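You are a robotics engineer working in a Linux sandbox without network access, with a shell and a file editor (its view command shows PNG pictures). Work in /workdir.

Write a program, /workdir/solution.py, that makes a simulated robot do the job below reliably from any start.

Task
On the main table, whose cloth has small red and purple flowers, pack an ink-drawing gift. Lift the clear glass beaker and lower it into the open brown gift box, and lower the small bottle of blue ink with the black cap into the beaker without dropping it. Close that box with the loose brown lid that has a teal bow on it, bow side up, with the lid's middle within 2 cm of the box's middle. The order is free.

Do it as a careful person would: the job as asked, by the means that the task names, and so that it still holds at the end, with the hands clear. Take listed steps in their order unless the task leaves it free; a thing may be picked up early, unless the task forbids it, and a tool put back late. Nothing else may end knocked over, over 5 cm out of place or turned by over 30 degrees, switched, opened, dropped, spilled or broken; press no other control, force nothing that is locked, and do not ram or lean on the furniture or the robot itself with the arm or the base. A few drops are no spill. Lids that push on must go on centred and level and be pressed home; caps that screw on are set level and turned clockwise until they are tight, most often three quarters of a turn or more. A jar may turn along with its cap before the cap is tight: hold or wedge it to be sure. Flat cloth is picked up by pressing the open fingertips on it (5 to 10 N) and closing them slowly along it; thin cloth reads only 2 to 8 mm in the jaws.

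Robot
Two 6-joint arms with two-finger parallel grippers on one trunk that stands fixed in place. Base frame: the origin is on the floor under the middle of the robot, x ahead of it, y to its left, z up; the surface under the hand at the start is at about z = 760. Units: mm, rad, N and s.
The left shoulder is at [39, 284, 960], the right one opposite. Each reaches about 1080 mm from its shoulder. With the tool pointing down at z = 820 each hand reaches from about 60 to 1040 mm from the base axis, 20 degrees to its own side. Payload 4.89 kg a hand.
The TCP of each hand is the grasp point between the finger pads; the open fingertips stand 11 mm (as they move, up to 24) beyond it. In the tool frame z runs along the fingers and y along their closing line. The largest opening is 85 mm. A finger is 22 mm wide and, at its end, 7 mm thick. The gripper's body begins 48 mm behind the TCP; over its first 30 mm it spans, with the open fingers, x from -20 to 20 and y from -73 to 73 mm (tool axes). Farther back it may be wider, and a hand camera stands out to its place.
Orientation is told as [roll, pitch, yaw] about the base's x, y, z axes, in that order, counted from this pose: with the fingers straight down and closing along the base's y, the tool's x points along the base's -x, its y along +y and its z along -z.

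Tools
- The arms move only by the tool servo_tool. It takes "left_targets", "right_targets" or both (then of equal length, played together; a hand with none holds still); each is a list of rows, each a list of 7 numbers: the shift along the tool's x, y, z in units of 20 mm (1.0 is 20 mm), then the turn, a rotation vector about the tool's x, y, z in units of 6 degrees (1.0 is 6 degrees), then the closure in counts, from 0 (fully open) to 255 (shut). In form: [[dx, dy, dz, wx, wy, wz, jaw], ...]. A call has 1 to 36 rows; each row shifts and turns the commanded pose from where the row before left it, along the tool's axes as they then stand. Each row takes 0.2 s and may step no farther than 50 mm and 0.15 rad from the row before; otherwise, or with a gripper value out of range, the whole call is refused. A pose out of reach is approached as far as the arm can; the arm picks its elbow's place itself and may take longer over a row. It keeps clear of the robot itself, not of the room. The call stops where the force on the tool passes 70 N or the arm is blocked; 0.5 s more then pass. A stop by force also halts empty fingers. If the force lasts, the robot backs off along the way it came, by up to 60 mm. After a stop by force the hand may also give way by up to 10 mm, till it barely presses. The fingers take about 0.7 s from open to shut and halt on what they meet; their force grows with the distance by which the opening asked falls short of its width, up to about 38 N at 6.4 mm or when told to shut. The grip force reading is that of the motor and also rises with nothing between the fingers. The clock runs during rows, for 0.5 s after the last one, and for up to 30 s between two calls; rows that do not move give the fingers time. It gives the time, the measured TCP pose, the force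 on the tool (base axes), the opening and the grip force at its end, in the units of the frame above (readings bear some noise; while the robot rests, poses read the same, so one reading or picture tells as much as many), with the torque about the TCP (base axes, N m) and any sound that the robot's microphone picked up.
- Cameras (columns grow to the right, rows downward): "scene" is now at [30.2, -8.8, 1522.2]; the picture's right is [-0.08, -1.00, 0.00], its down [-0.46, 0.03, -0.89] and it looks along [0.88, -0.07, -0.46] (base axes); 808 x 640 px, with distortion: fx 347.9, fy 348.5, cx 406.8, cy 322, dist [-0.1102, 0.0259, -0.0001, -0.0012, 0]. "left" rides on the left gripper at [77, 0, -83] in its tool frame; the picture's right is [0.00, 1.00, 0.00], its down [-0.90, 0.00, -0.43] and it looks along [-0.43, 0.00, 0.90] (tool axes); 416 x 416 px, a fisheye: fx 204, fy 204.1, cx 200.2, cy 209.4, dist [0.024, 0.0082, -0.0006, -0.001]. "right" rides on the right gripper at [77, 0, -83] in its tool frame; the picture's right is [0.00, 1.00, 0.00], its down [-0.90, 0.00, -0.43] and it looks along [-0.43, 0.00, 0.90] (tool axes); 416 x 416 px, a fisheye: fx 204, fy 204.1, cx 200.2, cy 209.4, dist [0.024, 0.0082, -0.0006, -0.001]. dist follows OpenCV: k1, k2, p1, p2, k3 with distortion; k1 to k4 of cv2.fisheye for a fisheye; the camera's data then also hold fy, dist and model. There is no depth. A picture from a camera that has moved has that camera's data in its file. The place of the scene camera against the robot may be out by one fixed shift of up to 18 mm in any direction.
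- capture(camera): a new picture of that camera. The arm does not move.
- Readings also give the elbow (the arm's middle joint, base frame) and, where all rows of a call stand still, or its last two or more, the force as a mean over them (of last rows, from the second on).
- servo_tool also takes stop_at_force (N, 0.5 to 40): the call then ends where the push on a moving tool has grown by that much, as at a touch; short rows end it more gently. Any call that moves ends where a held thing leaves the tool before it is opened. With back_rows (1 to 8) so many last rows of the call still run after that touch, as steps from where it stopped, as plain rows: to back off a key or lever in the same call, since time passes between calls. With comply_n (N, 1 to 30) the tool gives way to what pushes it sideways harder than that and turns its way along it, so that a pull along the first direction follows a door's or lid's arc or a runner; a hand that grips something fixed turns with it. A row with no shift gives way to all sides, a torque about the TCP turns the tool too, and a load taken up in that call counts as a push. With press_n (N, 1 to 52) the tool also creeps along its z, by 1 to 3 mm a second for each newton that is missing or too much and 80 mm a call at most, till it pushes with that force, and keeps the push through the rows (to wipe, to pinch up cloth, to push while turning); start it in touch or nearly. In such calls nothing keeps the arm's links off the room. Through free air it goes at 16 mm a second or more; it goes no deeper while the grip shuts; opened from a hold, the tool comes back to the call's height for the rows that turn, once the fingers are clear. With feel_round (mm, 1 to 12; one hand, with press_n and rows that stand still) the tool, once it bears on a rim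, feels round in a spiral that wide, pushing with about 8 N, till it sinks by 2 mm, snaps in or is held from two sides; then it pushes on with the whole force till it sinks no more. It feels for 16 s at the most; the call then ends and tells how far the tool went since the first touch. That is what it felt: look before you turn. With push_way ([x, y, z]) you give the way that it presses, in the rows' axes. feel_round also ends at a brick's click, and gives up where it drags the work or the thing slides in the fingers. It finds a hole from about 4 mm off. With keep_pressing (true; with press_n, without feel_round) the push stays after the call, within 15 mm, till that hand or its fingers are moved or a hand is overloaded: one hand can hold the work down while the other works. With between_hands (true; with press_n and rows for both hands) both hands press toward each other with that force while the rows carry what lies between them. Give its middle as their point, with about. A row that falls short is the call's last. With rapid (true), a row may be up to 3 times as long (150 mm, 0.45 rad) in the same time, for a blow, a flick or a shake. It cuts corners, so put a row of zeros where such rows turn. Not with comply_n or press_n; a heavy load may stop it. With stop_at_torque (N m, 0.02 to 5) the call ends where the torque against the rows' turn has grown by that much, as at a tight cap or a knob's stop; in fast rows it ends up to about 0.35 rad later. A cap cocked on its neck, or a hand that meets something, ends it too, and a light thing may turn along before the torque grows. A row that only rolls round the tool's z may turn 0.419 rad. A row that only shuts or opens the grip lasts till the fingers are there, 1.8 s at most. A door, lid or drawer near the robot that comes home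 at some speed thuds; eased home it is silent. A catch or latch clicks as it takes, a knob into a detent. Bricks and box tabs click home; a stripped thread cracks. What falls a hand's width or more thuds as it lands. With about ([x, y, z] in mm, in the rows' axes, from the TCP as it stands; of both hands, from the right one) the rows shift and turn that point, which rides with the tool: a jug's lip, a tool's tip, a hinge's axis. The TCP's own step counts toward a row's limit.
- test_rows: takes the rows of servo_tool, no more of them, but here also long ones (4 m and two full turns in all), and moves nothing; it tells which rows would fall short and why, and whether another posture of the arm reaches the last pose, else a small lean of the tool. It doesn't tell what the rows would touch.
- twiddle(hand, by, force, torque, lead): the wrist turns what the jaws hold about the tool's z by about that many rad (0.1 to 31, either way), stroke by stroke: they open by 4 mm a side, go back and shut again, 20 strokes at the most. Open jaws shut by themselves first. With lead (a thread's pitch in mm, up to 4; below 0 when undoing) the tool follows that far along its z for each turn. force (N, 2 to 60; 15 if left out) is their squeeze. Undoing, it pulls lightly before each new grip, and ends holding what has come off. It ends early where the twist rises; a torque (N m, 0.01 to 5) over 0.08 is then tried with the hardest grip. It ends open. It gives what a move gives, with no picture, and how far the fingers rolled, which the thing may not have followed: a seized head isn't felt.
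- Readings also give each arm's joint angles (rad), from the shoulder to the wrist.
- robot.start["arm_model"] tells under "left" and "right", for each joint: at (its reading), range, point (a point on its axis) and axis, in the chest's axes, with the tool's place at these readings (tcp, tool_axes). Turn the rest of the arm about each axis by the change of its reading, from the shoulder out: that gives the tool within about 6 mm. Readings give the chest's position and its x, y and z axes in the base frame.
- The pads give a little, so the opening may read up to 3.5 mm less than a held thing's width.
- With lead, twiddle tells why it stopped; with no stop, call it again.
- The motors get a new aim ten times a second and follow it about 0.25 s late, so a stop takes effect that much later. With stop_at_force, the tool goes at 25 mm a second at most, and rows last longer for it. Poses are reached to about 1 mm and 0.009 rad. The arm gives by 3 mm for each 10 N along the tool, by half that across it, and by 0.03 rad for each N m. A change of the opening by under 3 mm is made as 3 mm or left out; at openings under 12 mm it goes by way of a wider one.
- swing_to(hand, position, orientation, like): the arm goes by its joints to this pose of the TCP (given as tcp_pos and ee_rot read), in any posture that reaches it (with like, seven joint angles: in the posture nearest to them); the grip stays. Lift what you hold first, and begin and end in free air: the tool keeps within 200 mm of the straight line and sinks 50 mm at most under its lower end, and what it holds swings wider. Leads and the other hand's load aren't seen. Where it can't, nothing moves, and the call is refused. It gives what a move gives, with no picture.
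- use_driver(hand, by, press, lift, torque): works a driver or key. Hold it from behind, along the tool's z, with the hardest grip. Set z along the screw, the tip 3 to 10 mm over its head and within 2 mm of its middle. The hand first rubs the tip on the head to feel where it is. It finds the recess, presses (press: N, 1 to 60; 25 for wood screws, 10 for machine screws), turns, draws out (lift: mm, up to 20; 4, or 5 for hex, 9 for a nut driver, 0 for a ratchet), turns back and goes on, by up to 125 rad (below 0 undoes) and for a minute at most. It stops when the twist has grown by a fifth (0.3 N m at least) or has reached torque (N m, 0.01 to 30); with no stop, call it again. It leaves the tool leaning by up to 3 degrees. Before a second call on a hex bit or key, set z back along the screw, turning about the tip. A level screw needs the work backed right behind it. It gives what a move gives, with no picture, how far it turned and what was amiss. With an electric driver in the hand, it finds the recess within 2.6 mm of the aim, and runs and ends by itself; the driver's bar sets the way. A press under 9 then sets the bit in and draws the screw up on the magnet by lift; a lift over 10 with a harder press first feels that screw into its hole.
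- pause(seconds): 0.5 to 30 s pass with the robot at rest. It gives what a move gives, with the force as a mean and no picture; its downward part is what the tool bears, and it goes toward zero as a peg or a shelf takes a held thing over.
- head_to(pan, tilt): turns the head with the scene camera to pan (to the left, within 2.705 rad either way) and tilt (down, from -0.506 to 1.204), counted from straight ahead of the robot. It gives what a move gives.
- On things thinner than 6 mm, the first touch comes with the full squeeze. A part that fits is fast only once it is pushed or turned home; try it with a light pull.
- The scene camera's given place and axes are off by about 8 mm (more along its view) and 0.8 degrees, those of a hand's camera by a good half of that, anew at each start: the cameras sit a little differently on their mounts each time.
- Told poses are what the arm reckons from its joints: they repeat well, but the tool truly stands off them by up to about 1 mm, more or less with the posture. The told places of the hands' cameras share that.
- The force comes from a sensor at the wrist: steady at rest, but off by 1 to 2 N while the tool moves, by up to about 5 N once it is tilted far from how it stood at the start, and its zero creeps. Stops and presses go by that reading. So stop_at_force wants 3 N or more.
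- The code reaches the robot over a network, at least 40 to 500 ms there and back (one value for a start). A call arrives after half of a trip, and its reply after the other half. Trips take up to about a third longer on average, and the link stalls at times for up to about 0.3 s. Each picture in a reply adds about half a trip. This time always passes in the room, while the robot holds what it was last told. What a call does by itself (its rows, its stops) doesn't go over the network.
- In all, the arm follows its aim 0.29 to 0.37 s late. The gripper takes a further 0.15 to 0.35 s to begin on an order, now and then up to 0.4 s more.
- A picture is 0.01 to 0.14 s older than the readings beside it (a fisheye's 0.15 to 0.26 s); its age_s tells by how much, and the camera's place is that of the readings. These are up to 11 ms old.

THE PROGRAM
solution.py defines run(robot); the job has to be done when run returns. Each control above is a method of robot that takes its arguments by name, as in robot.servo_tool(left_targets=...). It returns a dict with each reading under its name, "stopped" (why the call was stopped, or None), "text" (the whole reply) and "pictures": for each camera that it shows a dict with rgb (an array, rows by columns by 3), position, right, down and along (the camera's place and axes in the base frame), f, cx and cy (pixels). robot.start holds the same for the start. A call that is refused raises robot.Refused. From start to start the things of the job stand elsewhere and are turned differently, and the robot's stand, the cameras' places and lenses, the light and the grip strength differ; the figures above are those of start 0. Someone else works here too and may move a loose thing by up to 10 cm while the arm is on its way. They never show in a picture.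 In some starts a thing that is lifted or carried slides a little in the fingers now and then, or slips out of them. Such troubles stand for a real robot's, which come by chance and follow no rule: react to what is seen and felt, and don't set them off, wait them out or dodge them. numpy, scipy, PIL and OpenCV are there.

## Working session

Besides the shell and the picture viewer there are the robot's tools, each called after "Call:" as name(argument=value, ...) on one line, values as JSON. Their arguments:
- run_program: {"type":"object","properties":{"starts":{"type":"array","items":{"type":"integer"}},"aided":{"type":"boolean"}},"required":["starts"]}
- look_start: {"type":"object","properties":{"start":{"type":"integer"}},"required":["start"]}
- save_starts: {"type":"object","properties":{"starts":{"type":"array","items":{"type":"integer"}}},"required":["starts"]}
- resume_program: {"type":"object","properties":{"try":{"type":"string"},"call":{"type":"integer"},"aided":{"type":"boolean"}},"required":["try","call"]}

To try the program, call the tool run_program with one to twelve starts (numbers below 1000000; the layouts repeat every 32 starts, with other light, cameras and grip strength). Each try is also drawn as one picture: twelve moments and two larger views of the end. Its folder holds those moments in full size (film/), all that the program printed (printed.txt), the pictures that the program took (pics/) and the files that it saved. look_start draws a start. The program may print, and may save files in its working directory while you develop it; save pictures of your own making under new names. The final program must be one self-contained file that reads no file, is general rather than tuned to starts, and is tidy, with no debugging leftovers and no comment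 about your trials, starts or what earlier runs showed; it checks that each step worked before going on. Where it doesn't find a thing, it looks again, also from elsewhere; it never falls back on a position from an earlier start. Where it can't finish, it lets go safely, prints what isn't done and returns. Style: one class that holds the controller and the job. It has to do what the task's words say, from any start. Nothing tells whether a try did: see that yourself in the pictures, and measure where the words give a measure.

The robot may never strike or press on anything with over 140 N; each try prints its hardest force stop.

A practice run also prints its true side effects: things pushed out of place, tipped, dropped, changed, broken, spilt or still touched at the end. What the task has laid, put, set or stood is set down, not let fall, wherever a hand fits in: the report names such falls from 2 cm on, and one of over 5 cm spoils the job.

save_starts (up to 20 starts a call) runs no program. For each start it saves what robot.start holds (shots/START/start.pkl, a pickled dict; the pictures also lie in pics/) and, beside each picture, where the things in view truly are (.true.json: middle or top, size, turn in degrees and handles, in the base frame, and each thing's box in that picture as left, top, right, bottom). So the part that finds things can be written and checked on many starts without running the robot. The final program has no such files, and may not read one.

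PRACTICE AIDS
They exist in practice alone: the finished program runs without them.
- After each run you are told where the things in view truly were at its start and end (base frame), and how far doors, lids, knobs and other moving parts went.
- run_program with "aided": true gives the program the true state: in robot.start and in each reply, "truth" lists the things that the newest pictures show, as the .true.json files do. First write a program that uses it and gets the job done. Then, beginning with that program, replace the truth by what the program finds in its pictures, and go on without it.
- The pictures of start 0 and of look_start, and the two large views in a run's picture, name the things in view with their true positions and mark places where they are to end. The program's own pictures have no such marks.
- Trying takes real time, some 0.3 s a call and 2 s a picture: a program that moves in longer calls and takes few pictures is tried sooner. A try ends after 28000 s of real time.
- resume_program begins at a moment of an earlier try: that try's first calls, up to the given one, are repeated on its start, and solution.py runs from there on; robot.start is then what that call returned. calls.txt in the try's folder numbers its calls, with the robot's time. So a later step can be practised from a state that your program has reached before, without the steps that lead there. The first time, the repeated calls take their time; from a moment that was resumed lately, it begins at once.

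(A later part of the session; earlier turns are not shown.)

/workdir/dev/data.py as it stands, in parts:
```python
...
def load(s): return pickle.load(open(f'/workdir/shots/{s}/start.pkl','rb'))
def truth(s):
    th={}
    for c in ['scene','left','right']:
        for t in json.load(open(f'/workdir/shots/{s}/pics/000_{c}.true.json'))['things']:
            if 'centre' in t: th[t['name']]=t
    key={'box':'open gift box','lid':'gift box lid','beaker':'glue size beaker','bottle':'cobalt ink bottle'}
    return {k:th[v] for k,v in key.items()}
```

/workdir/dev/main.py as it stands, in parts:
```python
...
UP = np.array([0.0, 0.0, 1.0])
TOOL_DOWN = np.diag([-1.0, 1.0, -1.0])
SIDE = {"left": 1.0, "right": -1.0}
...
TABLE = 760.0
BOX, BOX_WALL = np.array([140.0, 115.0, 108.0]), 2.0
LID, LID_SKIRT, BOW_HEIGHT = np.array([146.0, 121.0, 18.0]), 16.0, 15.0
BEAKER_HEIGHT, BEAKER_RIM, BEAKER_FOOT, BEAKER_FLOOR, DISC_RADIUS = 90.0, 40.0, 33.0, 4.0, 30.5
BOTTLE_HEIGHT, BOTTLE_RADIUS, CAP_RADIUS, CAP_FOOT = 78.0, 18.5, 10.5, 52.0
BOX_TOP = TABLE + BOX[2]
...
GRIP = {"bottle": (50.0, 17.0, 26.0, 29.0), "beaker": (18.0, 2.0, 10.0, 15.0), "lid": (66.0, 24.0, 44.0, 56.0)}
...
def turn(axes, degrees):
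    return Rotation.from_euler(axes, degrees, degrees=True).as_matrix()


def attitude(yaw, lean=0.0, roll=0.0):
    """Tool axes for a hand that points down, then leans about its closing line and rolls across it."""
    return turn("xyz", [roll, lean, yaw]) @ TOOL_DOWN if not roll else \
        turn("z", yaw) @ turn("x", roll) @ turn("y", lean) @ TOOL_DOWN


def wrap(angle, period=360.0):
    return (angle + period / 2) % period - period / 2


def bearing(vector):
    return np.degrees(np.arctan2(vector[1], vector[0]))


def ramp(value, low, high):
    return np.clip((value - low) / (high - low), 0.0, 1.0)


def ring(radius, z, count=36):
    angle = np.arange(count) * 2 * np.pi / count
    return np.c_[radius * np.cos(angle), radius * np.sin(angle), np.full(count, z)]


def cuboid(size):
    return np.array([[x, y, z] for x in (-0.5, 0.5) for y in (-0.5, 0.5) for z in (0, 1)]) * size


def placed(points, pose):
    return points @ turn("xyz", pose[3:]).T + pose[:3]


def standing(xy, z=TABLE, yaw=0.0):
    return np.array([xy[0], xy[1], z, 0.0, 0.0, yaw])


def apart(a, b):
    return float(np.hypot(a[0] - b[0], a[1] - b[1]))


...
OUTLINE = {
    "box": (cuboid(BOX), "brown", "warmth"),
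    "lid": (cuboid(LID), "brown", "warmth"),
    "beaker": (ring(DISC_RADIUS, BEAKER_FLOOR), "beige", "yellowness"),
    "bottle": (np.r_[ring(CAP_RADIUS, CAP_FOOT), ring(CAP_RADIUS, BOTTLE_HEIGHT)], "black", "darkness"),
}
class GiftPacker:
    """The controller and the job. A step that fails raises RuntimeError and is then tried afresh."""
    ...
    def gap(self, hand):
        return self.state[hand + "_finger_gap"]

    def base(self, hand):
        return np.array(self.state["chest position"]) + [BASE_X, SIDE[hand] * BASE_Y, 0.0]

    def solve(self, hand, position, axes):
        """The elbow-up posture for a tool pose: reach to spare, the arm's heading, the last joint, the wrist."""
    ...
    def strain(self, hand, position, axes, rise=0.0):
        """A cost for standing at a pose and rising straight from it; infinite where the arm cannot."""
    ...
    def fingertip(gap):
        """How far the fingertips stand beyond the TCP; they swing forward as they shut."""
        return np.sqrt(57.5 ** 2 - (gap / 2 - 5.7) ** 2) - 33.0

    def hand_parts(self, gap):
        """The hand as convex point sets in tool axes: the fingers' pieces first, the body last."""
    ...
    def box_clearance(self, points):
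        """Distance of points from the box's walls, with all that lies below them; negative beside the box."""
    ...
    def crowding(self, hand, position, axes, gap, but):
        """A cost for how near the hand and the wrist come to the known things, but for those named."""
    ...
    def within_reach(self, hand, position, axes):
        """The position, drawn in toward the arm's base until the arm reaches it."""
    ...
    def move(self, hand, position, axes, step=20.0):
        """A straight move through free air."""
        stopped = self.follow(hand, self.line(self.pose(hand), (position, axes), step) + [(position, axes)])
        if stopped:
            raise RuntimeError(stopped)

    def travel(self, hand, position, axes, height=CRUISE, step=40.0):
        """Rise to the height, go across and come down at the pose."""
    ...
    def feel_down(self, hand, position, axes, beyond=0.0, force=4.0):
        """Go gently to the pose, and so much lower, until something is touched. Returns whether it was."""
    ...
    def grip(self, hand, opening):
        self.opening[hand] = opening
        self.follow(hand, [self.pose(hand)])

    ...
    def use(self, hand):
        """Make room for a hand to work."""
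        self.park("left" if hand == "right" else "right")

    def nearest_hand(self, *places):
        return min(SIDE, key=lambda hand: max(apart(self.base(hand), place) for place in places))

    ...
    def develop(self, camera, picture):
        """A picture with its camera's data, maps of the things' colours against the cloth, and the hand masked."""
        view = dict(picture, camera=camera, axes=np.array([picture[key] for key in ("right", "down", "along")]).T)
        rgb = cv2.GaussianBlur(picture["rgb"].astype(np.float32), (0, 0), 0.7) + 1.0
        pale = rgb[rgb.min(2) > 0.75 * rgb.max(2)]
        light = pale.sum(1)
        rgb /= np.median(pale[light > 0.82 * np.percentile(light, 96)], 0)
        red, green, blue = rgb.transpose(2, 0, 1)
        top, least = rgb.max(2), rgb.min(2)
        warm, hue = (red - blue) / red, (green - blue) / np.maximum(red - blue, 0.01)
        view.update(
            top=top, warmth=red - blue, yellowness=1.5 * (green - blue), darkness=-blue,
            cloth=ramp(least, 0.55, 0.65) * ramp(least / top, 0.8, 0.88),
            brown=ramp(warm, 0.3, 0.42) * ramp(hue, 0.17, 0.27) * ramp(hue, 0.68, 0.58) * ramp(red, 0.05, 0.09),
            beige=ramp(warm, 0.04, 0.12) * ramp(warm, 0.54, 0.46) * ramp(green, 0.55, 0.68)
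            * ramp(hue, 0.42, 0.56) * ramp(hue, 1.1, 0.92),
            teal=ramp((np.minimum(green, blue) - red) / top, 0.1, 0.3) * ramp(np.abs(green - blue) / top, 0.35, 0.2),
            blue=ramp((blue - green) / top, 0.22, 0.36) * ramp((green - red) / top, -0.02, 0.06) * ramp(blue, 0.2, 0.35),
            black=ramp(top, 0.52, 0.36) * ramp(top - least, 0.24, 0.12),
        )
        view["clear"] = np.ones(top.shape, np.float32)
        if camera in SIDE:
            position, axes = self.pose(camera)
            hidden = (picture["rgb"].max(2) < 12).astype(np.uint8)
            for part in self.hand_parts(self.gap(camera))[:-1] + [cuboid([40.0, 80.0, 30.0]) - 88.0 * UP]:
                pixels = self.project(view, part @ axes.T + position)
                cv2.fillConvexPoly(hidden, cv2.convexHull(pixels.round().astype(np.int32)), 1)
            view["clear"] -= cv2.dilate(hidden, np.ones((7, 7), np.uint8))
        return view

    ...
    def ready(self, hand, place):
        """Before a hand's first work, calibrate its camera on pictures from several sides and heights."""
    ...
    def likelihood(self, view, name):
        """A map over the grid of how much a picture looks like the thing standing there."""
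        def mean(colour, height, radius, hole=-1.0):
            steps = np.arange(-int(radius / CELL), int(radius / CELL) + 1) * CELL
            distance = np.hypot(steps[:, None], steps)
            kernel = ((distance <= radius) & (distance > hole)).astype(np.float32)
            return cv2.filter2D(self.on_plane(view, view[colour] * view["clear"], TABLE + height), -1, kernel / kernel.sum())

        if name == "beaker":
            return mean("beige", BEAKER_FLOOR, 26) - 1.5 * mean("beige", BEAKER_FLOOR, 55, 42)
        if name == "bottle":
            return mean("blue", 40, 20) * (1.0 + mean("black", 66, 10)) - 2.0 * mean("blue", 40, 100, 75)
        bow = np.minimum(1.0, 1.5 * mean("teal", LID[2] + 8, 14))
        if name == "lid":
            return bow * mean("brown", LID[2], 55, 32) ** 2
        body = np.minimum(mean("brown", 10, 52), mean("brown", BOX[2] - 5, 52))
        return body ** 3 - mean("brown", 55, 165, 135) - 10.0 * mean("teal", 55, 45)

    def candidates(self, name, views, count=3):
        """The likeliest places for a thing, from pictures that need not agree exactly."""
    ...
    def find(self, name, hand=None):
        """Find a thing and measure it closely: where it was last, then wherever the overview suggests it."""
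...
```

```bash
cd /workdir; python3 - <<'E'
s=open('dev/main.py').read()
s=s.replace('''        return body ** 3 - mean("brown", 55, 165, 135) - 10.0 * mean("teal", 55, 45)
''','''        return body ** 2 * mean("shade", BOX[2], 45) - mean("brown", 55, 165, 135) - 10.0 * mean("teal", 55, 45)
''')
s=s.replace('''            top=top, warmth=red - blue,''','''            shade=ramp(top, 0.85, 0.6), warmth=red - blue,''')
s=s.replace('''    return turn("xyz", [roll, lean, yaw]) @ TOOL_DOWN if not roll else \\
        turn("z", yaw) @ turn("x", roll) @ turn("y", lean) @ TOOL_DOWN
''','''    return turn("yxz", [lean, roll, yaw]) @ TOOL_DOWN
''')
s+='''
    # ------------------------------------------------------------------ planning grips

    def stance(self, name, pose, yaw, lean, side=0.0):
        """The tool pose that grips a thing standing at a pose; side picks the beaker's wall, left or right."""
        axes = attitude(yaw, lean, 3.0 * side)
        if name == "lid":
            return pose[:3] + (LID[2] + 2.0) * UP - axes @ [11.0 * np.sign(axes[2, 0]) * bool(lean), 0.0,
                                                            self.fingertip(34.0)], axes
        if name == "bottle":
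            return pose[:3] + (BOTTLE_HEIGHT - 4.0) * UP - axes[:, 2] * (self.fingertip(22.0) - 11.0), axes
        wall = pose[:3] + BEAKER_HEIGHT * UP - 36.5 * side * turn("z", yaw)[:, 1]
        return wall - axes[:, 2] * (self.fingertip(5.0) - 19.0), axes

    def yaws(self, hand, place, step=10.0):
        return bearing(place[:3] - self.base(hand)) + SIDE[hand] * 9.0 + np.arange(-180.0, 180.0, step)

    def access(self, hand, name, pose, yaw, lean, side, rise, but):
        """The cost of standing in a grip on a thing and rising from there."""
        position, axes = self.stance(name, pose, yaw, lean, side)
        cost = self.strain(hand, position, axes, rise)
        return cost if cost == np.inf else cost + self.crowding(hand, position, axes, GRIP[name][0], but)

    def pick_up_cost(self, hand, name, yaw, lean, side):
        pose = self.things[name]
        cost = self.access(hand, name, pose, yaw, lean, side, 45.0, (name, "bottle") if name == "beaker" else (name,))
        if name == "beaker" and apart(self.things["bottle"], pose) < BEAKER_RIM:
            wall = pose[:3] - 36.5 * side * turn("z", yaw)[:, 1]
            cost += 12.0 * ramp(apart(wall, self.things["bottle"]), 36.0, 26.0)
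        return cost

    def room_in_box(self, hand, axes, body, anchor):
        """Where the TCP best stands to set the held beaker down in the box, and the clearance there.

        body and anchor are the beaker's outline and the middle of its foot, from the TCP in base axes.
        """
        box = self.things["box"]
        spots = placed(np.array([(x, y, BOX_WALL) for x in np.arange(-24.0, 25.0, 4.0) for y in range(-12, 13, 3)]), box)
        spots -= anchor
        parts = self.hand_parts(GRIP["beaker"][3])
        inner = np.r_[np.concatenate(parts[:-1]) @ axes.T, body]
        distance, outside, above = self.box_clearance(spots[:, None] + inner)
        room = np.where(outside & ~above, -distance, distance).min(1)
        room = np.minimum(room, self.box_clearance(spots[:, None] + parts[-1] @ axes.T)[0].min(1))
        best = (np.inf, None, 0.0)
        for index in np.argsort(-room)[:30]:
            if room[index] > 2.0 and self.tight(room[index]) < best[0]:
                cost = self.tight(room[index]) + self.strain(hand, spots[index], axes, BOX[2] + 10.0)
                best = min(best, (cost, spots[index], room[index]), key=lambda option: option[0])
        return best

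    @staticmethod
    def tight(room):
        return 5.0 * (14.0 - min(room, 14.0))

    def beaker_body(self, pose):
        return placed(np.r_[ring(BEAKER_FOOT, 0, 24), ring(BEAKER_RIM, BEAKER_HEIGHT, 24)], pose)

    def plan_bottle(self, hand):
        """Cost, grip (yaw, lean, side) and the yaw at the beaker."""
        inside = self.things["beaker"] + [0, 0, BEAKER_FLOOR, 0, 0, 0]
        best = (np.inf,)
        for lean in (0.0, 8.0, -8.0, 15.0, -15.0):
            picks = [(self.pick_up_cost(hand, "bottle", yaw, lean, 0.0), yaw) for yaw in self.yaws(hand, self.things["bottle"], 20.0)]
            puts = [(self.access(hand, "bottle", inside, yaw, lean, 0.0, BEAKER_HEIGHT + 8.0, ("bottle", "beaker")), yaw)
                    for yaw in self.yaws(hand, inside, 20.0)]
            best = min(best, self.pair_up(hand, picks, puts, lean, 0.0, 1.0))
        return best

    def plan_beaker(self, hand):
        """Cost, grip (yaw, lean, side) and the yaw at the box."""
        best = (np.inf,)
        for lean in (0.0, 12.0, 20.0, 27.0, 34.0, 40.0, 46.0, 52.0):
            for side in (-1.0, 1.0):
                if 0.5 * lean >= best[0]:
                    break
                picks = [(self.pick_up_cost(hand, "beaker", yaw, lean, side), yaw) for yaw in self.yaws(hand, self.things["beaker"])]
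                puts = []
                for yaw in self.yaws(hand, self.things["box"]):
                    position, axes = self.stance("beaker", standing(self.things["box"]), yaw, lean, side)
                    if self.solve(hand, position, axes)["spare"] > -30.0:
                        foot = standing(self.things["box"]) - np.r_[position, 0, 0, 0]
                        puts.append((self.room_in_box(hand, axes, self.beaker_body(foot), foot[:3])[0], yaw))
                best = min(best, self.pair_up(hand, picks, puts, lean, side, 0.5))
        return best

    def pair_up(self, hand, picks, puts, lean, side, dislike):
        """The best pair of a yaw to pick up with and one to put down with, for one grip."""
        now = bearing(-self.pose(hand)[1][:, 0])
        return min([(np.inf,)] + [
            (pick + put + dislike * abs(lean) + 0.02 * (abs(wrap(yaw - now)) + abs(wrap(end - yaw))), (yaw, lean, side), end)
            for pick, yaw in picks if pick < np.inf for put, end in puts if put < np.inf])

    def plan_lid(self, hand):
        """Cost, grip (yaw, lean, side) and the yaw at the box; the hand turns by as much as the lid must."""
        lid, box = self.things["lid"], self.things["box"]
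        seat = standing(box, BOX_TOP - LID_SKIRT, box[5])
        best = (np.inf,)
        for lean in (0.0, 12.0, 20.0, 27.0, 34.0, 40.0, 46.0, 52.0, 58.0):
            for end in self.yaws(hand, box, 5.0):
                if 0.4 * lean >= best[0]:
                    break
                put = self.strain(hand, *self.stance("lid", seat, end, lean), LID_SKIRT + 14.0)
                for half_turn in (0.0, 180.0) if put < best[0] else ():
                    yaw = end + lid[5] - box[5] + half_turn
                    picks = [(self.pick_up_cost(hand, "lid", yaw, lean, 0.0), yaw)]
                    best = min(best, self.pair_up(hand, picks, [(put, end)], lean, 0.0, 0.4))
        return best

    # ------------------------------------------------------------------ picking up and letting go

    def pick_up(self, hand, name, grip):
        """Grip a thing and lift it a little. Returns False, with nothing touched, if it has been moved meanwhile."""
        rise = {"bottle": 30.0, "beaker": 38.0, "lid": 32.0}[name]
        position, axes = self.stance(name, self.things[name], *grip)
        self.opening[hand] = GRIP[name][0]
        self.travel(hand, position + rise * UP, axes)
        pose = self.measure(self.shoot(hand), name, self.things[name])
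        if pose is None or apart(pose, self.things[name]) > 10.0:
            if pose is not None:
                self.things[name] = pose
            return False
        pose[5] = self.things[name][5] + wrap(pose[5] - self.things[name][5], 180.0)
        self.things[name] = pose
        position, axes = self.stance(name, pose, *grip)
        self.move(hand, position + (rise - 10.0) * UP, axes)
        if self.feel_down(hand, position, axes) and self.pose(hand)[0][2] > position[2] + 4.0:
            raise RuntimeError("the fingers met something on their way down to the " + name)
        self.grip(hand, 0.0)
        if not self.grips(hand, name):
            raise RuntimeError("the fingers missed the " + name)
        self.take_along(hand, name)
        self.move(hand, position + 25.0 * UP, axes, 8.0)
        return True

    def grips(self, hand, name):
        return GRIP[name][1] < self.gap(hand) < GRIP[name][2]

    def take_along(self, hand, name, pose=None):
        """Note a held thing's pose against the tool."""
        position, axes = self.pose(hand)
        pose = self.things[name] if pose is None else pose
        self.load = {"hand": hand, "name": name, "foot": axes.T @ (pose[:3] - position), "axes": axes.T @ turn("xyz", pose[3:])}

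    def load_pose(self):
        position, axes = self.pose(self.load["hand"])
        angles = Rotation.from_matrix(axes @ self.load["axes"]).as_euler("xyz", degrees=True)
        return np.r_[position + axes @ self.load["foot"], angles]

    def check_load(self):
        """See that the load is still held and how it now sits in the fingers. Returns the picture."""
        hand, name = self.load["hand"], self.load["name"]
        view = self.shoot(hand)
        freedom = {"lid": [3, 3, 2, 4, 4, 4], "beaker": [6, 6, 2, 0, 0, 0], "bottle": [2, 2, 3, 4, 4, 0]}[name]
        expected = self.load_pose()
        pose, support = self.fit(view, name, expected, freedom, (10.0, 5.0, 2.0))
        if not self.grips(hand, name):
            raise RuntimeError("the %s is no longer in the fingers" % name)
        if support > 0.3:
            self.take_along(hand, name, pose)
        self.checked = (expected, pose, support)
        return view

    def let_go(self, rise):
        hand, name = self.load["hand"], self.load["name"]
        self.things[name], self.load = standing(self.load_pose(), yaw=self.load_pose()[5]), None
        self.grip(hand, max(GRIP[name][3], self.gap(hand) + 6.0))
        position, axes = self.pose(hand)
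        self.move(hand, self.within_reach(hand, position + rise * UP, axes), axes, 10.0)

    def over(self, foot, axes):
        """The TCP's place that brings the middle of the load's underside to a point."""
        return foot - axes @ self.load["foot"]

    def follow_target(self, view, name):
        """Measure anew the thing that the load goes to. Returns whether it still stands where it stood."""
        pose = self.measure(view, name, self.things[name], 150.0)
        if pose is None:
            raise RuntimeError("the %s is not to be seen below the hand" % name)
        pose[5] = self.things[name][5] + wrap(pose[5] - self.things[name][5], 180.0)
        still = apart(pose, self.things[name]) < 4.0 and abs(pose[5] - self.things[name][5]) < 2.5
        if not still:
            self.things[name] = pose
        return still

    # ------------------------------------------------------------------ the job

    def bottle_is_in_beaker(self):
        """Whether the latest picture of the beaker shows the bottle standing in it."""
        beaker = self.things["beaker"]
        bottle = self.measure(self.latest, "bottle", beaker, 40.0, beaker[2] + BEAKER_FLOOR)
        if bottle is None or apart(bottle, beaker) > BEAKER_FOOT - 10.0:
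            return False
        self.things["bottle"] = bottle
        return True

    def bottle_into_beaker(self):
        self.find("beaker")
        if self.bottle_is_in_beaker():
            return
        for _ in range(4):
            self.find("bottle")
            hand = self.nearest_hand(self.things["bottle"], self.things["beaker"])
            cost, *plan = self.plan_bottle(hand)
            if cost == np.inf:
                raise RuntimeError("no one hand reaches both the bottle and the beaker")
            self.ready(hand, self.things["bottle"])
            if self.pick_up(hand, "bottle", plan[0]):
                break
        else:
            raise RuntimeError("the bottle was never where it had just been seen")
        axes = attitude(plan[1], plan[0][1])
        for _ in range(4):
            floor = self.things["beaker"][:3] + BEAKER_FLOOR * UP
            above = self.over(floor + (BEAKER_HEIGHT + 8.0) * UP, axes)
            self.travel(hand, above, axes, above[2] + 15.0, 28.0)
            if self.follow_target(self.check_load(), "beaker"):
                break
        if not self.feel_down(hand, self.over(floor, axes), axes, 8.0) or self.load_pose()[2] > floor[2] + 7.0:
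            raise RuntimeError("the bottle did not come to stand on the beaker's floor")
        self.let_go(45.0)
        self.find("beaker", hand)
        if not self.bottle_is_in_beaker():
            raise RuntimeError("the bottle is not in the beaker")

    def beaker_is_in_box(self):
        """Whether the latest picture of the box shows the beaker, with the bottle, inside it."""
        box = self.things["box"]
        bottle = self.measure(self.latest, "bottle", box, 60.0, TABLE + BOX_WALL + BEAKER_FLOOR)
        return bottle is not None and apart(bottle, box) < 55.0

    def beaker_into_box(self):
        self.find("box")
        hand = self.nearest_hand(self.things["box"])
        for _ in range(4):
            self.find("beaker", hand)
            if not self.bottle_is_in_beaker():
                raise RuntimeError("the bottle is not in the beaker")
            cost, *plan = self.plan_beaker(hand)
            if cost == np.inf:
                raise RuntimeError("no one hand reaches both the beaker and the box")
            self.use(hand)
            if self.pick_up(hand, "beaker", plan[0]):
                break
        else:
            raise RuntimeError("the beaker was never where it had just been seen")
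        self.check_load()
        axes = attitude(plan[1], plan[0][1], 3.0 * plan[0][2])
        for _ in range(4):
            position = self.spot_in_box(hand, axes)
            self.travel(hand, position + (BOX[2] + 10.0) * UP, axes, position[2] + BOX[2] + 14.0, 26.0)
            if self.follow_target(self.check_load(), "box"):
                break
        position = self.spot_in_box(hand, axes)
        self.move(hand, position + (BOX[2] + 8.0) * UP, axes)
        if not self.feel_down(hand, position, axes, 9.0) or self.load_pose()[2] > TABLE + BOX_WALL + 9.0:
            raise RuntimeError("the beaker did not come to stand on the box's floor")
        self.let_go(62.0)
        del self.things["beaker"], self.things["bottle"]
        self.find("box", hand)
        if not self.beaker_is_in_box():
            raise RuntimeError("the beaker is not in the box")

    def spot_in_box(self, hand, axes):
        foot = axes @ self.load["foot"]
        rim = axes @ (self.fingertip(5.0) - 19.0) * UP
        body = self.beaker_body(np.r_[foot, 0, 0, 0])
        position = self.room_in_box(hand, axes, body, foot)[1]
        if position is None:
            raise RuntimeError("the beaker, as it is held, does not fit into the box")
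        return position

    def lid_onto_box(self):
        hand = self.nearest_hand(self.things["box"])
        for _ in range(4):
            self.find("lid", hand)
            cost, *plan = self.plan_lid(hand)
            if cost == np.inf:
                raise RuntimeError("no one grip serves both the lid and the box")
            turned = plan[1] - plan[0][0] + self.things["lid"][5]
            self.use(hand)
            if self.pick_up(hand, "lid", plan[0]):
                break
        else:
            raise RuntimeError("the lid was never where it had just been seen")
        self.check_load()

        def seat(shift=(0.0, 0.0, 0.0)):
            box = self.things["box"]
            axes = turn("z", turned + wrap(box[5] - turned, 180.0)) @ self.load["axes"].T
            return self.over(box[:3] + (BOX[2] - LID_SKIRT) * UP + shift, axes), axes

        for _ in range(4):
            position, axes = seat()
            aside = -150.0 * turn("z", bearing(axes[:, 0]))[:, 0]
            self.travel(hand, self.within_reach(hand, position + aside + 75.0 * UP, axes), axes, position[2] + 45.0, 28.0)
            if self.follow_target(self.check_load(), "box"):
                break
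        shift = np.zeros(3)
        for _ in range(6):
            position, axes = seat(shift)
            self.travel(hand, position + (LID_SKIRT + 5.0) * UP, axes, position[2] + LID_SKIRT + 14.0, 20.0)
            self.feel_down(hand, position, axes, 5.0, 3.5)
            self.check_load()
            pose = self.load_pose()
            corners = placed(cuboid(LID)[::2], pose)
            lift = corners[:, 2] - (BOX_TOP - LID_SKIRT)
            self.seated = (lift, shift)
            if lift.max() < 6.0:
                break
            toward = (lift - lift.mean()) @ (corners - pose[:3]) * [1, 1, 0]
            shift += 1.6 * toward / np.linalg.norm(toward)
            self.move(hand, position + (LID_SKIRT + 8.0) * UP, axes, 8.0)
            self.check_load()
        else:
            raise RuntimeError("the lid would not go down over the box")
        self.let_go(50.0)

    def run(self):
        self.load = None
        for name in OUTLINE:
            for place in self.candidates(name, self.overview, 1):
                self.things[name] = standing(place)
        self.bottle_into_beaker()
        self.beaker_into_box()
        self.lid_onto_box()


def run(robot):
    GiftPacker(robot).run()
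'''
open('dev/main.py','w').write(s)
E
cat > dev/trace.py <<'E'


import pickle, time, traceback
np.set_printoptions(suppress=True, precision=1, linewidth=200)
NAMES = {'box': 'open gift box', 'lid': 'gift box lid', 'beaker': 'glue size beaker', 'bottle': 'cobalt ink bottle'}


class Spy:
    def __init__(s, robot):
        s.r, s.start, s.Refused, s.truth, s.g = robot, robot.start, robot.Refused, {}, None
        s.note(robot.start)

    def note(s, o):
        for t in o.get('truth') or []:
            for k, v in NAMES.items():
                if t['name'] == v and 'centre' in t:
                    s.truth[k] = t

    def __getattr__(s, n):
        def f(**k):
            o = getattr(s.r, n)(**k)
            s.note(o)
            if n == 'servo_tool':
                h = 'left' if 'left_targets' in k else 'right'
                print(f"    t={o['t']} {h[0]} n={len(k[h + '_targets'])} {o[h + '_tcp_pos']} gap {o[h + '_finger_gap']} F {o[h + '_force']}",
                      (o['stopped'] or '')[:130], *[l for l in o['text'].split('\n') if 'sound' in l.lower() or 'heard' in l.lower()])
            return o
        return f


class Traced(GiftPacker):
    log = []

    def tr(s, name):
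        t = s.robot.truth.get(name)
        return f"true {t['centre']} yaw {t['yaw']} tilt {t['tilt']} z {t['foot_top_z']}" if t else ''

    def shoot(s, camera):
        v = super().shoot(camera)
        keys = ('rgb', 'position', 'right', 'down', 'along', 'f', 'fy', 'cx', 'cy', 'dist', 'model')
        s.log.append(dict(camera=camera, pic={k: v[k] for k in keys}, state={k: x for k, x in s.state.items() if k not in ('pictures', 'text', 'truth', 'arm_model')},
                          mount={k: m.copy() for k, m in s.mount.items()}, truth=dict(s.robot.truth), calls=[], load=dict(s.load) if s.load else None))
        print(f'  pic {len(s.log) - 1}')
        return v

    def measure(s, view, name, near, *a, **k):
        p = super().measure(view, name, near, *a, **k)
        s.log[-1]['calls'].append((name, near.copy(), a, k, p))
        print('  measure', name, p if p is None else p[[0, 1, 5]], 'support %.2f' % s.sup, s.tr(name))
        return p

    def fit(s, *a, **k):
        r = super().fit(*a, **k)
        s.sup = r[1]
        return r

    def calibrate(s, hand):
        super().calibrate(hand)
        print('  mount', hand, np.array2string(s.mount[hand], precision=2))

    def check_load(s):
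        name = s.load['name']
        before = s.load_pose()
        v = super().check_load()
        print('  load', name, before, '->', s.load_pose(), 'support %.2f' % s.sup, s.tr(name))
        return v


def _wrap(name):
    def f(s, *a, **k):
        t = time.process_time()
        r = getattr(GiftPacker, name)(s, *a, **k)
        print(name, a, [np.round(x, 1) if x is not None else x for x in r], '%.1fs' % (time.process_time() - t))
        return r
    setattr(Traced, name, f)


for _n in dir(GiftPacker):
    if _n.startswith('plan_'):
        _wrap(_n)


def run(robot):
    g = Traced(Spy(robot))
    g.sup = 0
    try:
        g.run()
    except Exception:
        print(traceback.format_exc()[-900:])
    finally:
        pickle.dump(g.log, open('log.pkl', 'wb'))
        print('.\n' * 1200 + 'END t=%s' % g.state['t'])
E
python3 dev/t7.py | cut -d'|' -f2 | tr '\n' '|'; cat > dev/t8.py <<'E'
import sys,time; sys.path.insert(0,'/workdir/dev')
from main import *; from data import *
np.set_printoptions(suppress=True,precision=0,linewidth=170)
class R: pass
for s in map(int,sys.argv[1:]) if len(sys.argv)>1 else range(32):
    R.start=load(s);T=truth(s); R.start['pictures']={}; g=GiftPacker(R); t=time.time()
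    g.things={n:standing(T[n]['centre'],yaw=T[n]['yaw']) for n in T}
    f=lambda p: f"{p[0]:.0f}"+(f" lean {p[1][1]:.0f}" if len(p)>1 else '')
    h=g.nearest_hand(g.things['bottle'],g.things['beaker']); a=g.plan_bottle(h)
    g.things['bottle']=g.things['beaker'].copy(); b=g.plan_beaker('left')
    del g.things['bottle'],g.things['beaker']; c=g.plan_lid('left')
    print(s,h,f(a),'|',f(b),'|',f(c),'%.1fs'%(time.time()-t))
E
echo; python3 dev/t8.py | paste - -
```

```text
 box e  7 2.1/0.2 | box e 30 2.9/0.1 | box e 31 2.1/0.8 | box e  4 2.3/0.4 | box e 14 2.2/0.4 | box e 53 0.7/0.2 | box e  3 2.4/0.2 | box e 27 3.1/0.6 | box e 22 2.0/0.3 | box e 31 2.5/0.6 | box e 21 1.9/0.2 | box e 30 2.1/0.4 | box e  4 2.4/0.2 | box e 14 2.3/0.2 | box e 16 3.6/0.2 | box e 11 1.2/0.2 | box e 24 3.3/0.1 | box e 22 2.2/0.4 | box e 29 2.2/0.2 | box e 30 2.0/0.1 | box e  3 3.5/0.5 | box e 15 2.4/0.1 | box e 13 3.2/0.2 | box e 27 2.6/0.4 | box e 25 2.1/0.2 | box e 30 2.5/0.2 | box e  5 1.3/0.5 | box e 20 3.5/0.3 | box e 25 1.3/0.3 | box e 11 3.4/0.5 | box e 13 2.4/0.1 | box e 12 2.4/0.3 |
0 right 0 lean 0 | 22 lean 20 | 8 lean 12 1.7s	1 right 0 lean 0 | 19 lean 12 | 0 lean 0 3.1s
2 right 0 lean 0 | 22 lean 20 | 8 lean 12 1.7s	3 right 0 lean 0 | 17 lean 0 | 7 lean 12 1.2s
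4 right 0 lean 0 | 22 lean 20 | 8 lean 12 2.0s	5 right 0 lean 0 | 56 lean 40 | 19 lean 40 1.4s
6 right 0 lean 0 | 18 lean 12 | 7 lean 12 1.6s	7 right 0 lean 0 | 15 lean 0 | 1 lean 0 1.9s
8 right 0 lean 0 | 10 lean 0 | 1 lean 0 1.5s	9 right 0 lean 0 | 30 lean 34 | 14 lean 27 1.4s
10 right 0 lean 0 | 19 lean 12 | 7 lean 12 1.4s	11 right 1 lean 0 | 65 lean 40 | 20 lean 40 0.8s
12 right 0 lean 0 | 18 lean 0 | 0 lean 0 1.8s	13 right 0 lean 0 | 27 lean 27 | 13 lean 27 1.6s
14 right 0 lean 0 | 10 lean 0 | 1 lean 0 1.4s	15 left 0 lean 0 | 11 lean 0 | 0 lean 0 1.5s
16 right 0 lean 0 | 24 lean 20 | 1 lean 0 2.7s	17 right 0 lean 0 | 22 lean 12 | 9 lean 12 1.8s
18 right 0 lean 0 | 46 lean 27 | 11 lean 20 1.8s	19 right 0 lean 0 | 51 lean 34 | 16 lean 34 1.3s
20 right 0 lean 0 | 11 lean 0 | 0 lean 0 1.5s	21 right 0 lean 0 | 14 lean 0 | 6 lean 12 1.7s
22 right 0 lean 0 | 10 lean 0 | 0 lean 0 1.0s	23 right 0 lean 0 | 13 lean 0 | 7 lean 12 1.3s
24 right 0 lean 0 | 84 lean 46 | 22 lean 40 0.9s	25 right 0 lean 0 | 11 lean 0 | 28 lean 27 1.5s
26 right 8 lean -8 | 73 lean 40 | 18 lean 34 0.8s	27 right 0 lean 0 | 20 lean 12 | 7 lean 12 1.8s
28 left 0 lean 0 | 9 lean 0 | 0 lean 0 0.9s	29 right 0 lean 0 | 19 lean 12 | 0 lean 0 1.9s
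30 right 0 lean 0 | 22 lean 20 | 10 lean 12 1.3s	31 right 1 lean 0 | 14 lean 0 | 1 lean 0 1.5s
```

```bash
cd /workdir; python3 - <<'E'
s=open('dev/main.py').read()
old=s[s.index('            return pose[:3] + (LID[2] + 2.0) * UP'):s.index('        if name == "bottle":\n            return pose[:3] + (BOTTLE_HEIGHT')]
s=s.replace(old,'''            height = LID[2] + 2.0 + 11.0 * abs(axes[2, 0])
            forward = 8.0 * axes[:, 2] * [1, 1, 0] / -axes[2, 2]
            return pose[:3] + height * UP + forward - axes[:, 2] * self.fingertip(34.0), axes
''')
s=s.replace('''        rim = axes @ (self.fingertip(5.0) - 19.0) * UP
''','')
open('dev/main.py','w').write(s)
s=open('dev/trace.py').read()
s=s.replace('''

class Spy:''','''_say, _trace = print, open('trace.txt', 'w')


def print(*a):
    _say(*a, file=_trace, flush=True)
    if not str(a[0]).startswith((' ', 'plan_')):
        _say(str(' '.join(map(str, a)))[-260:])


class Spy:''')
s=s.replace("print('.\\n' * 1200 + 'END t=%s' % g.state['t'])","print('  END t=%s' % g.state['t'])")
open('dev/trace.py','w').write(s)
E
cat > build.sh <<'E'
#!/bin/sh
cd /workdir; cat dev/main.py dev/trace.py > solution.py; python3 -m py_compile solution.py; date
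E
chmod +x build.sh; ./build.sh
```

```text
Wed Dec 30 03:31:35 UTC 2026
```

Call:
run_program(starts=[0,11], aided=true)

```text
start 0: the program ran to its end; ended at 64 s after 29 calls; force stops 0; side effects: none; picture: runs/007_start0/film.png
truly, at the start (base frame, mm): glue size beaker middle [769.0, -158.0, 805.0], turned -131.0 degrees; cobalt ink bottle middle [726.0, -35.0, 799.0], turned -109.0 degrees; size beaker top [769.0, -158.0, 764.0], turned -131.0 degrees; gift box lid middle [767.0, 185.0, 776.0], turned -135.0 degrees; open gift box middle [976.0, 198.0, 814.0], turned -135.0 degrees; block eraser middle [544.0, -233.0, 771.0], turned -65.0 degrees
truly, at the end (base frame, mm): glue size beaker middle [769.0, -158.0, 805.0], turned -131.0 degrees; open gift box top [976.0, 198.0, 762.0], turned -135.0 degrees; cobalt ink bottle middle [726.0, -35.0, 799.0], turned -109.0 degrees; size beaker top [769.0, -158.0, 764.0], turned -131.0 degrees; gift box lid middle [767.0, 185.0, 776.0], turned -135.0 degrees; open gift box middle [976.0, 198.0, 814.0], turned -135.0 degrees; brown paper parcel middle [763.0, 892.0, 825.0], turned -163.0 degrees; standing picture frame middle [407.0, 1027.0, 924.0], turned -93.0 degrees; pack of cards middle [1074.0, 834.0, 850.0], turned -140.0 degrees; pack of cards middle [1076.0, 835.0, 830.0], turned -139.0 degrees; pack of cards middle [1072.0, 832.0, 810.0], turned -140.0 degrees; pack of cards middle [1076.0, 836.0, 790.0], turned -139.0 degrees
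ect
    view = self.look(hand, np.r_[near[:2], BOX_TOP if name == "box" else TABLE], 200.0 if name == "box" else 255.0)
  File "solution.py", line 588, in look
    raise RuntimeError("no view of %s" % target[:2].round())
RuntimeError: no view of [1295. 1145.]

start 11: the program ran to its end; ended at 158 s after 62 calls; force stops 0; side effects: none; picture: runs/007_start11/film.png
truly, at the start (base frame, mm): glue size beaker middle [563.0, -8.0, 805.0], turned -94.0 degrees; cobalt ink bottle middle [890.0, -109.0, 799.0], turned 102.0 degrees; size beaker top [563.0, -8.0, 764.0], turned -94.0 degrees; gift box lid middle [851.0, 62.0, 776.0], turned -135.0 degrees; open gift box middle [1068.0, 126.0, 814.0], turned 48.0 degrees; block eraser middle [580.0, -198.0, 771.0], turned -65.0 degrees
truly, at the end (base frame, mm): glue size beaker middle [563.0, -8.0, 805.0], turned -94.0 degrees; cobalt ink bottle middle [890.0, -109.0, 799.0], turned 102.0 degrees; size beaker top [563.0, -8.0, 764.0], turned -94.0 degrees; gift box lid middle [851.0, 62.0, 776.0], turned -135.0 degrees; open gift box middle [1068.0, 126.0, 814.0], turned 48.0 degrees; picture mug middle [1077.0, 371.0, 808.0], turned -105.0 degrees; picture coaster middle [1365.0, 332.0, 770.0], turned -127.0 degrees; picture coaster middle [1365.0, 332.0, 766.0], turned -131.0 degrees; picture coaster middle [1365.0, 332.0, 762.0], turned -135.0 degrees; sold stamp middle [969.0, 21.0, 796.0], turned -135.0 degrees; price card middle [1138.0, 49.0, 760.0], turned -135.0 degrees
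~~~~~~~~~~~~~~~~~~~~~~^^
  File "solution.py", line 832, in bottle_into_beaker
    self.find("beaker")
    ~~~~~~~~~^^^^^^^^^^
  File "solution.py", line 633, in find
    raise RuntimeError("the %s was not found" % name)
RuntimeError: the beaker was not found
```

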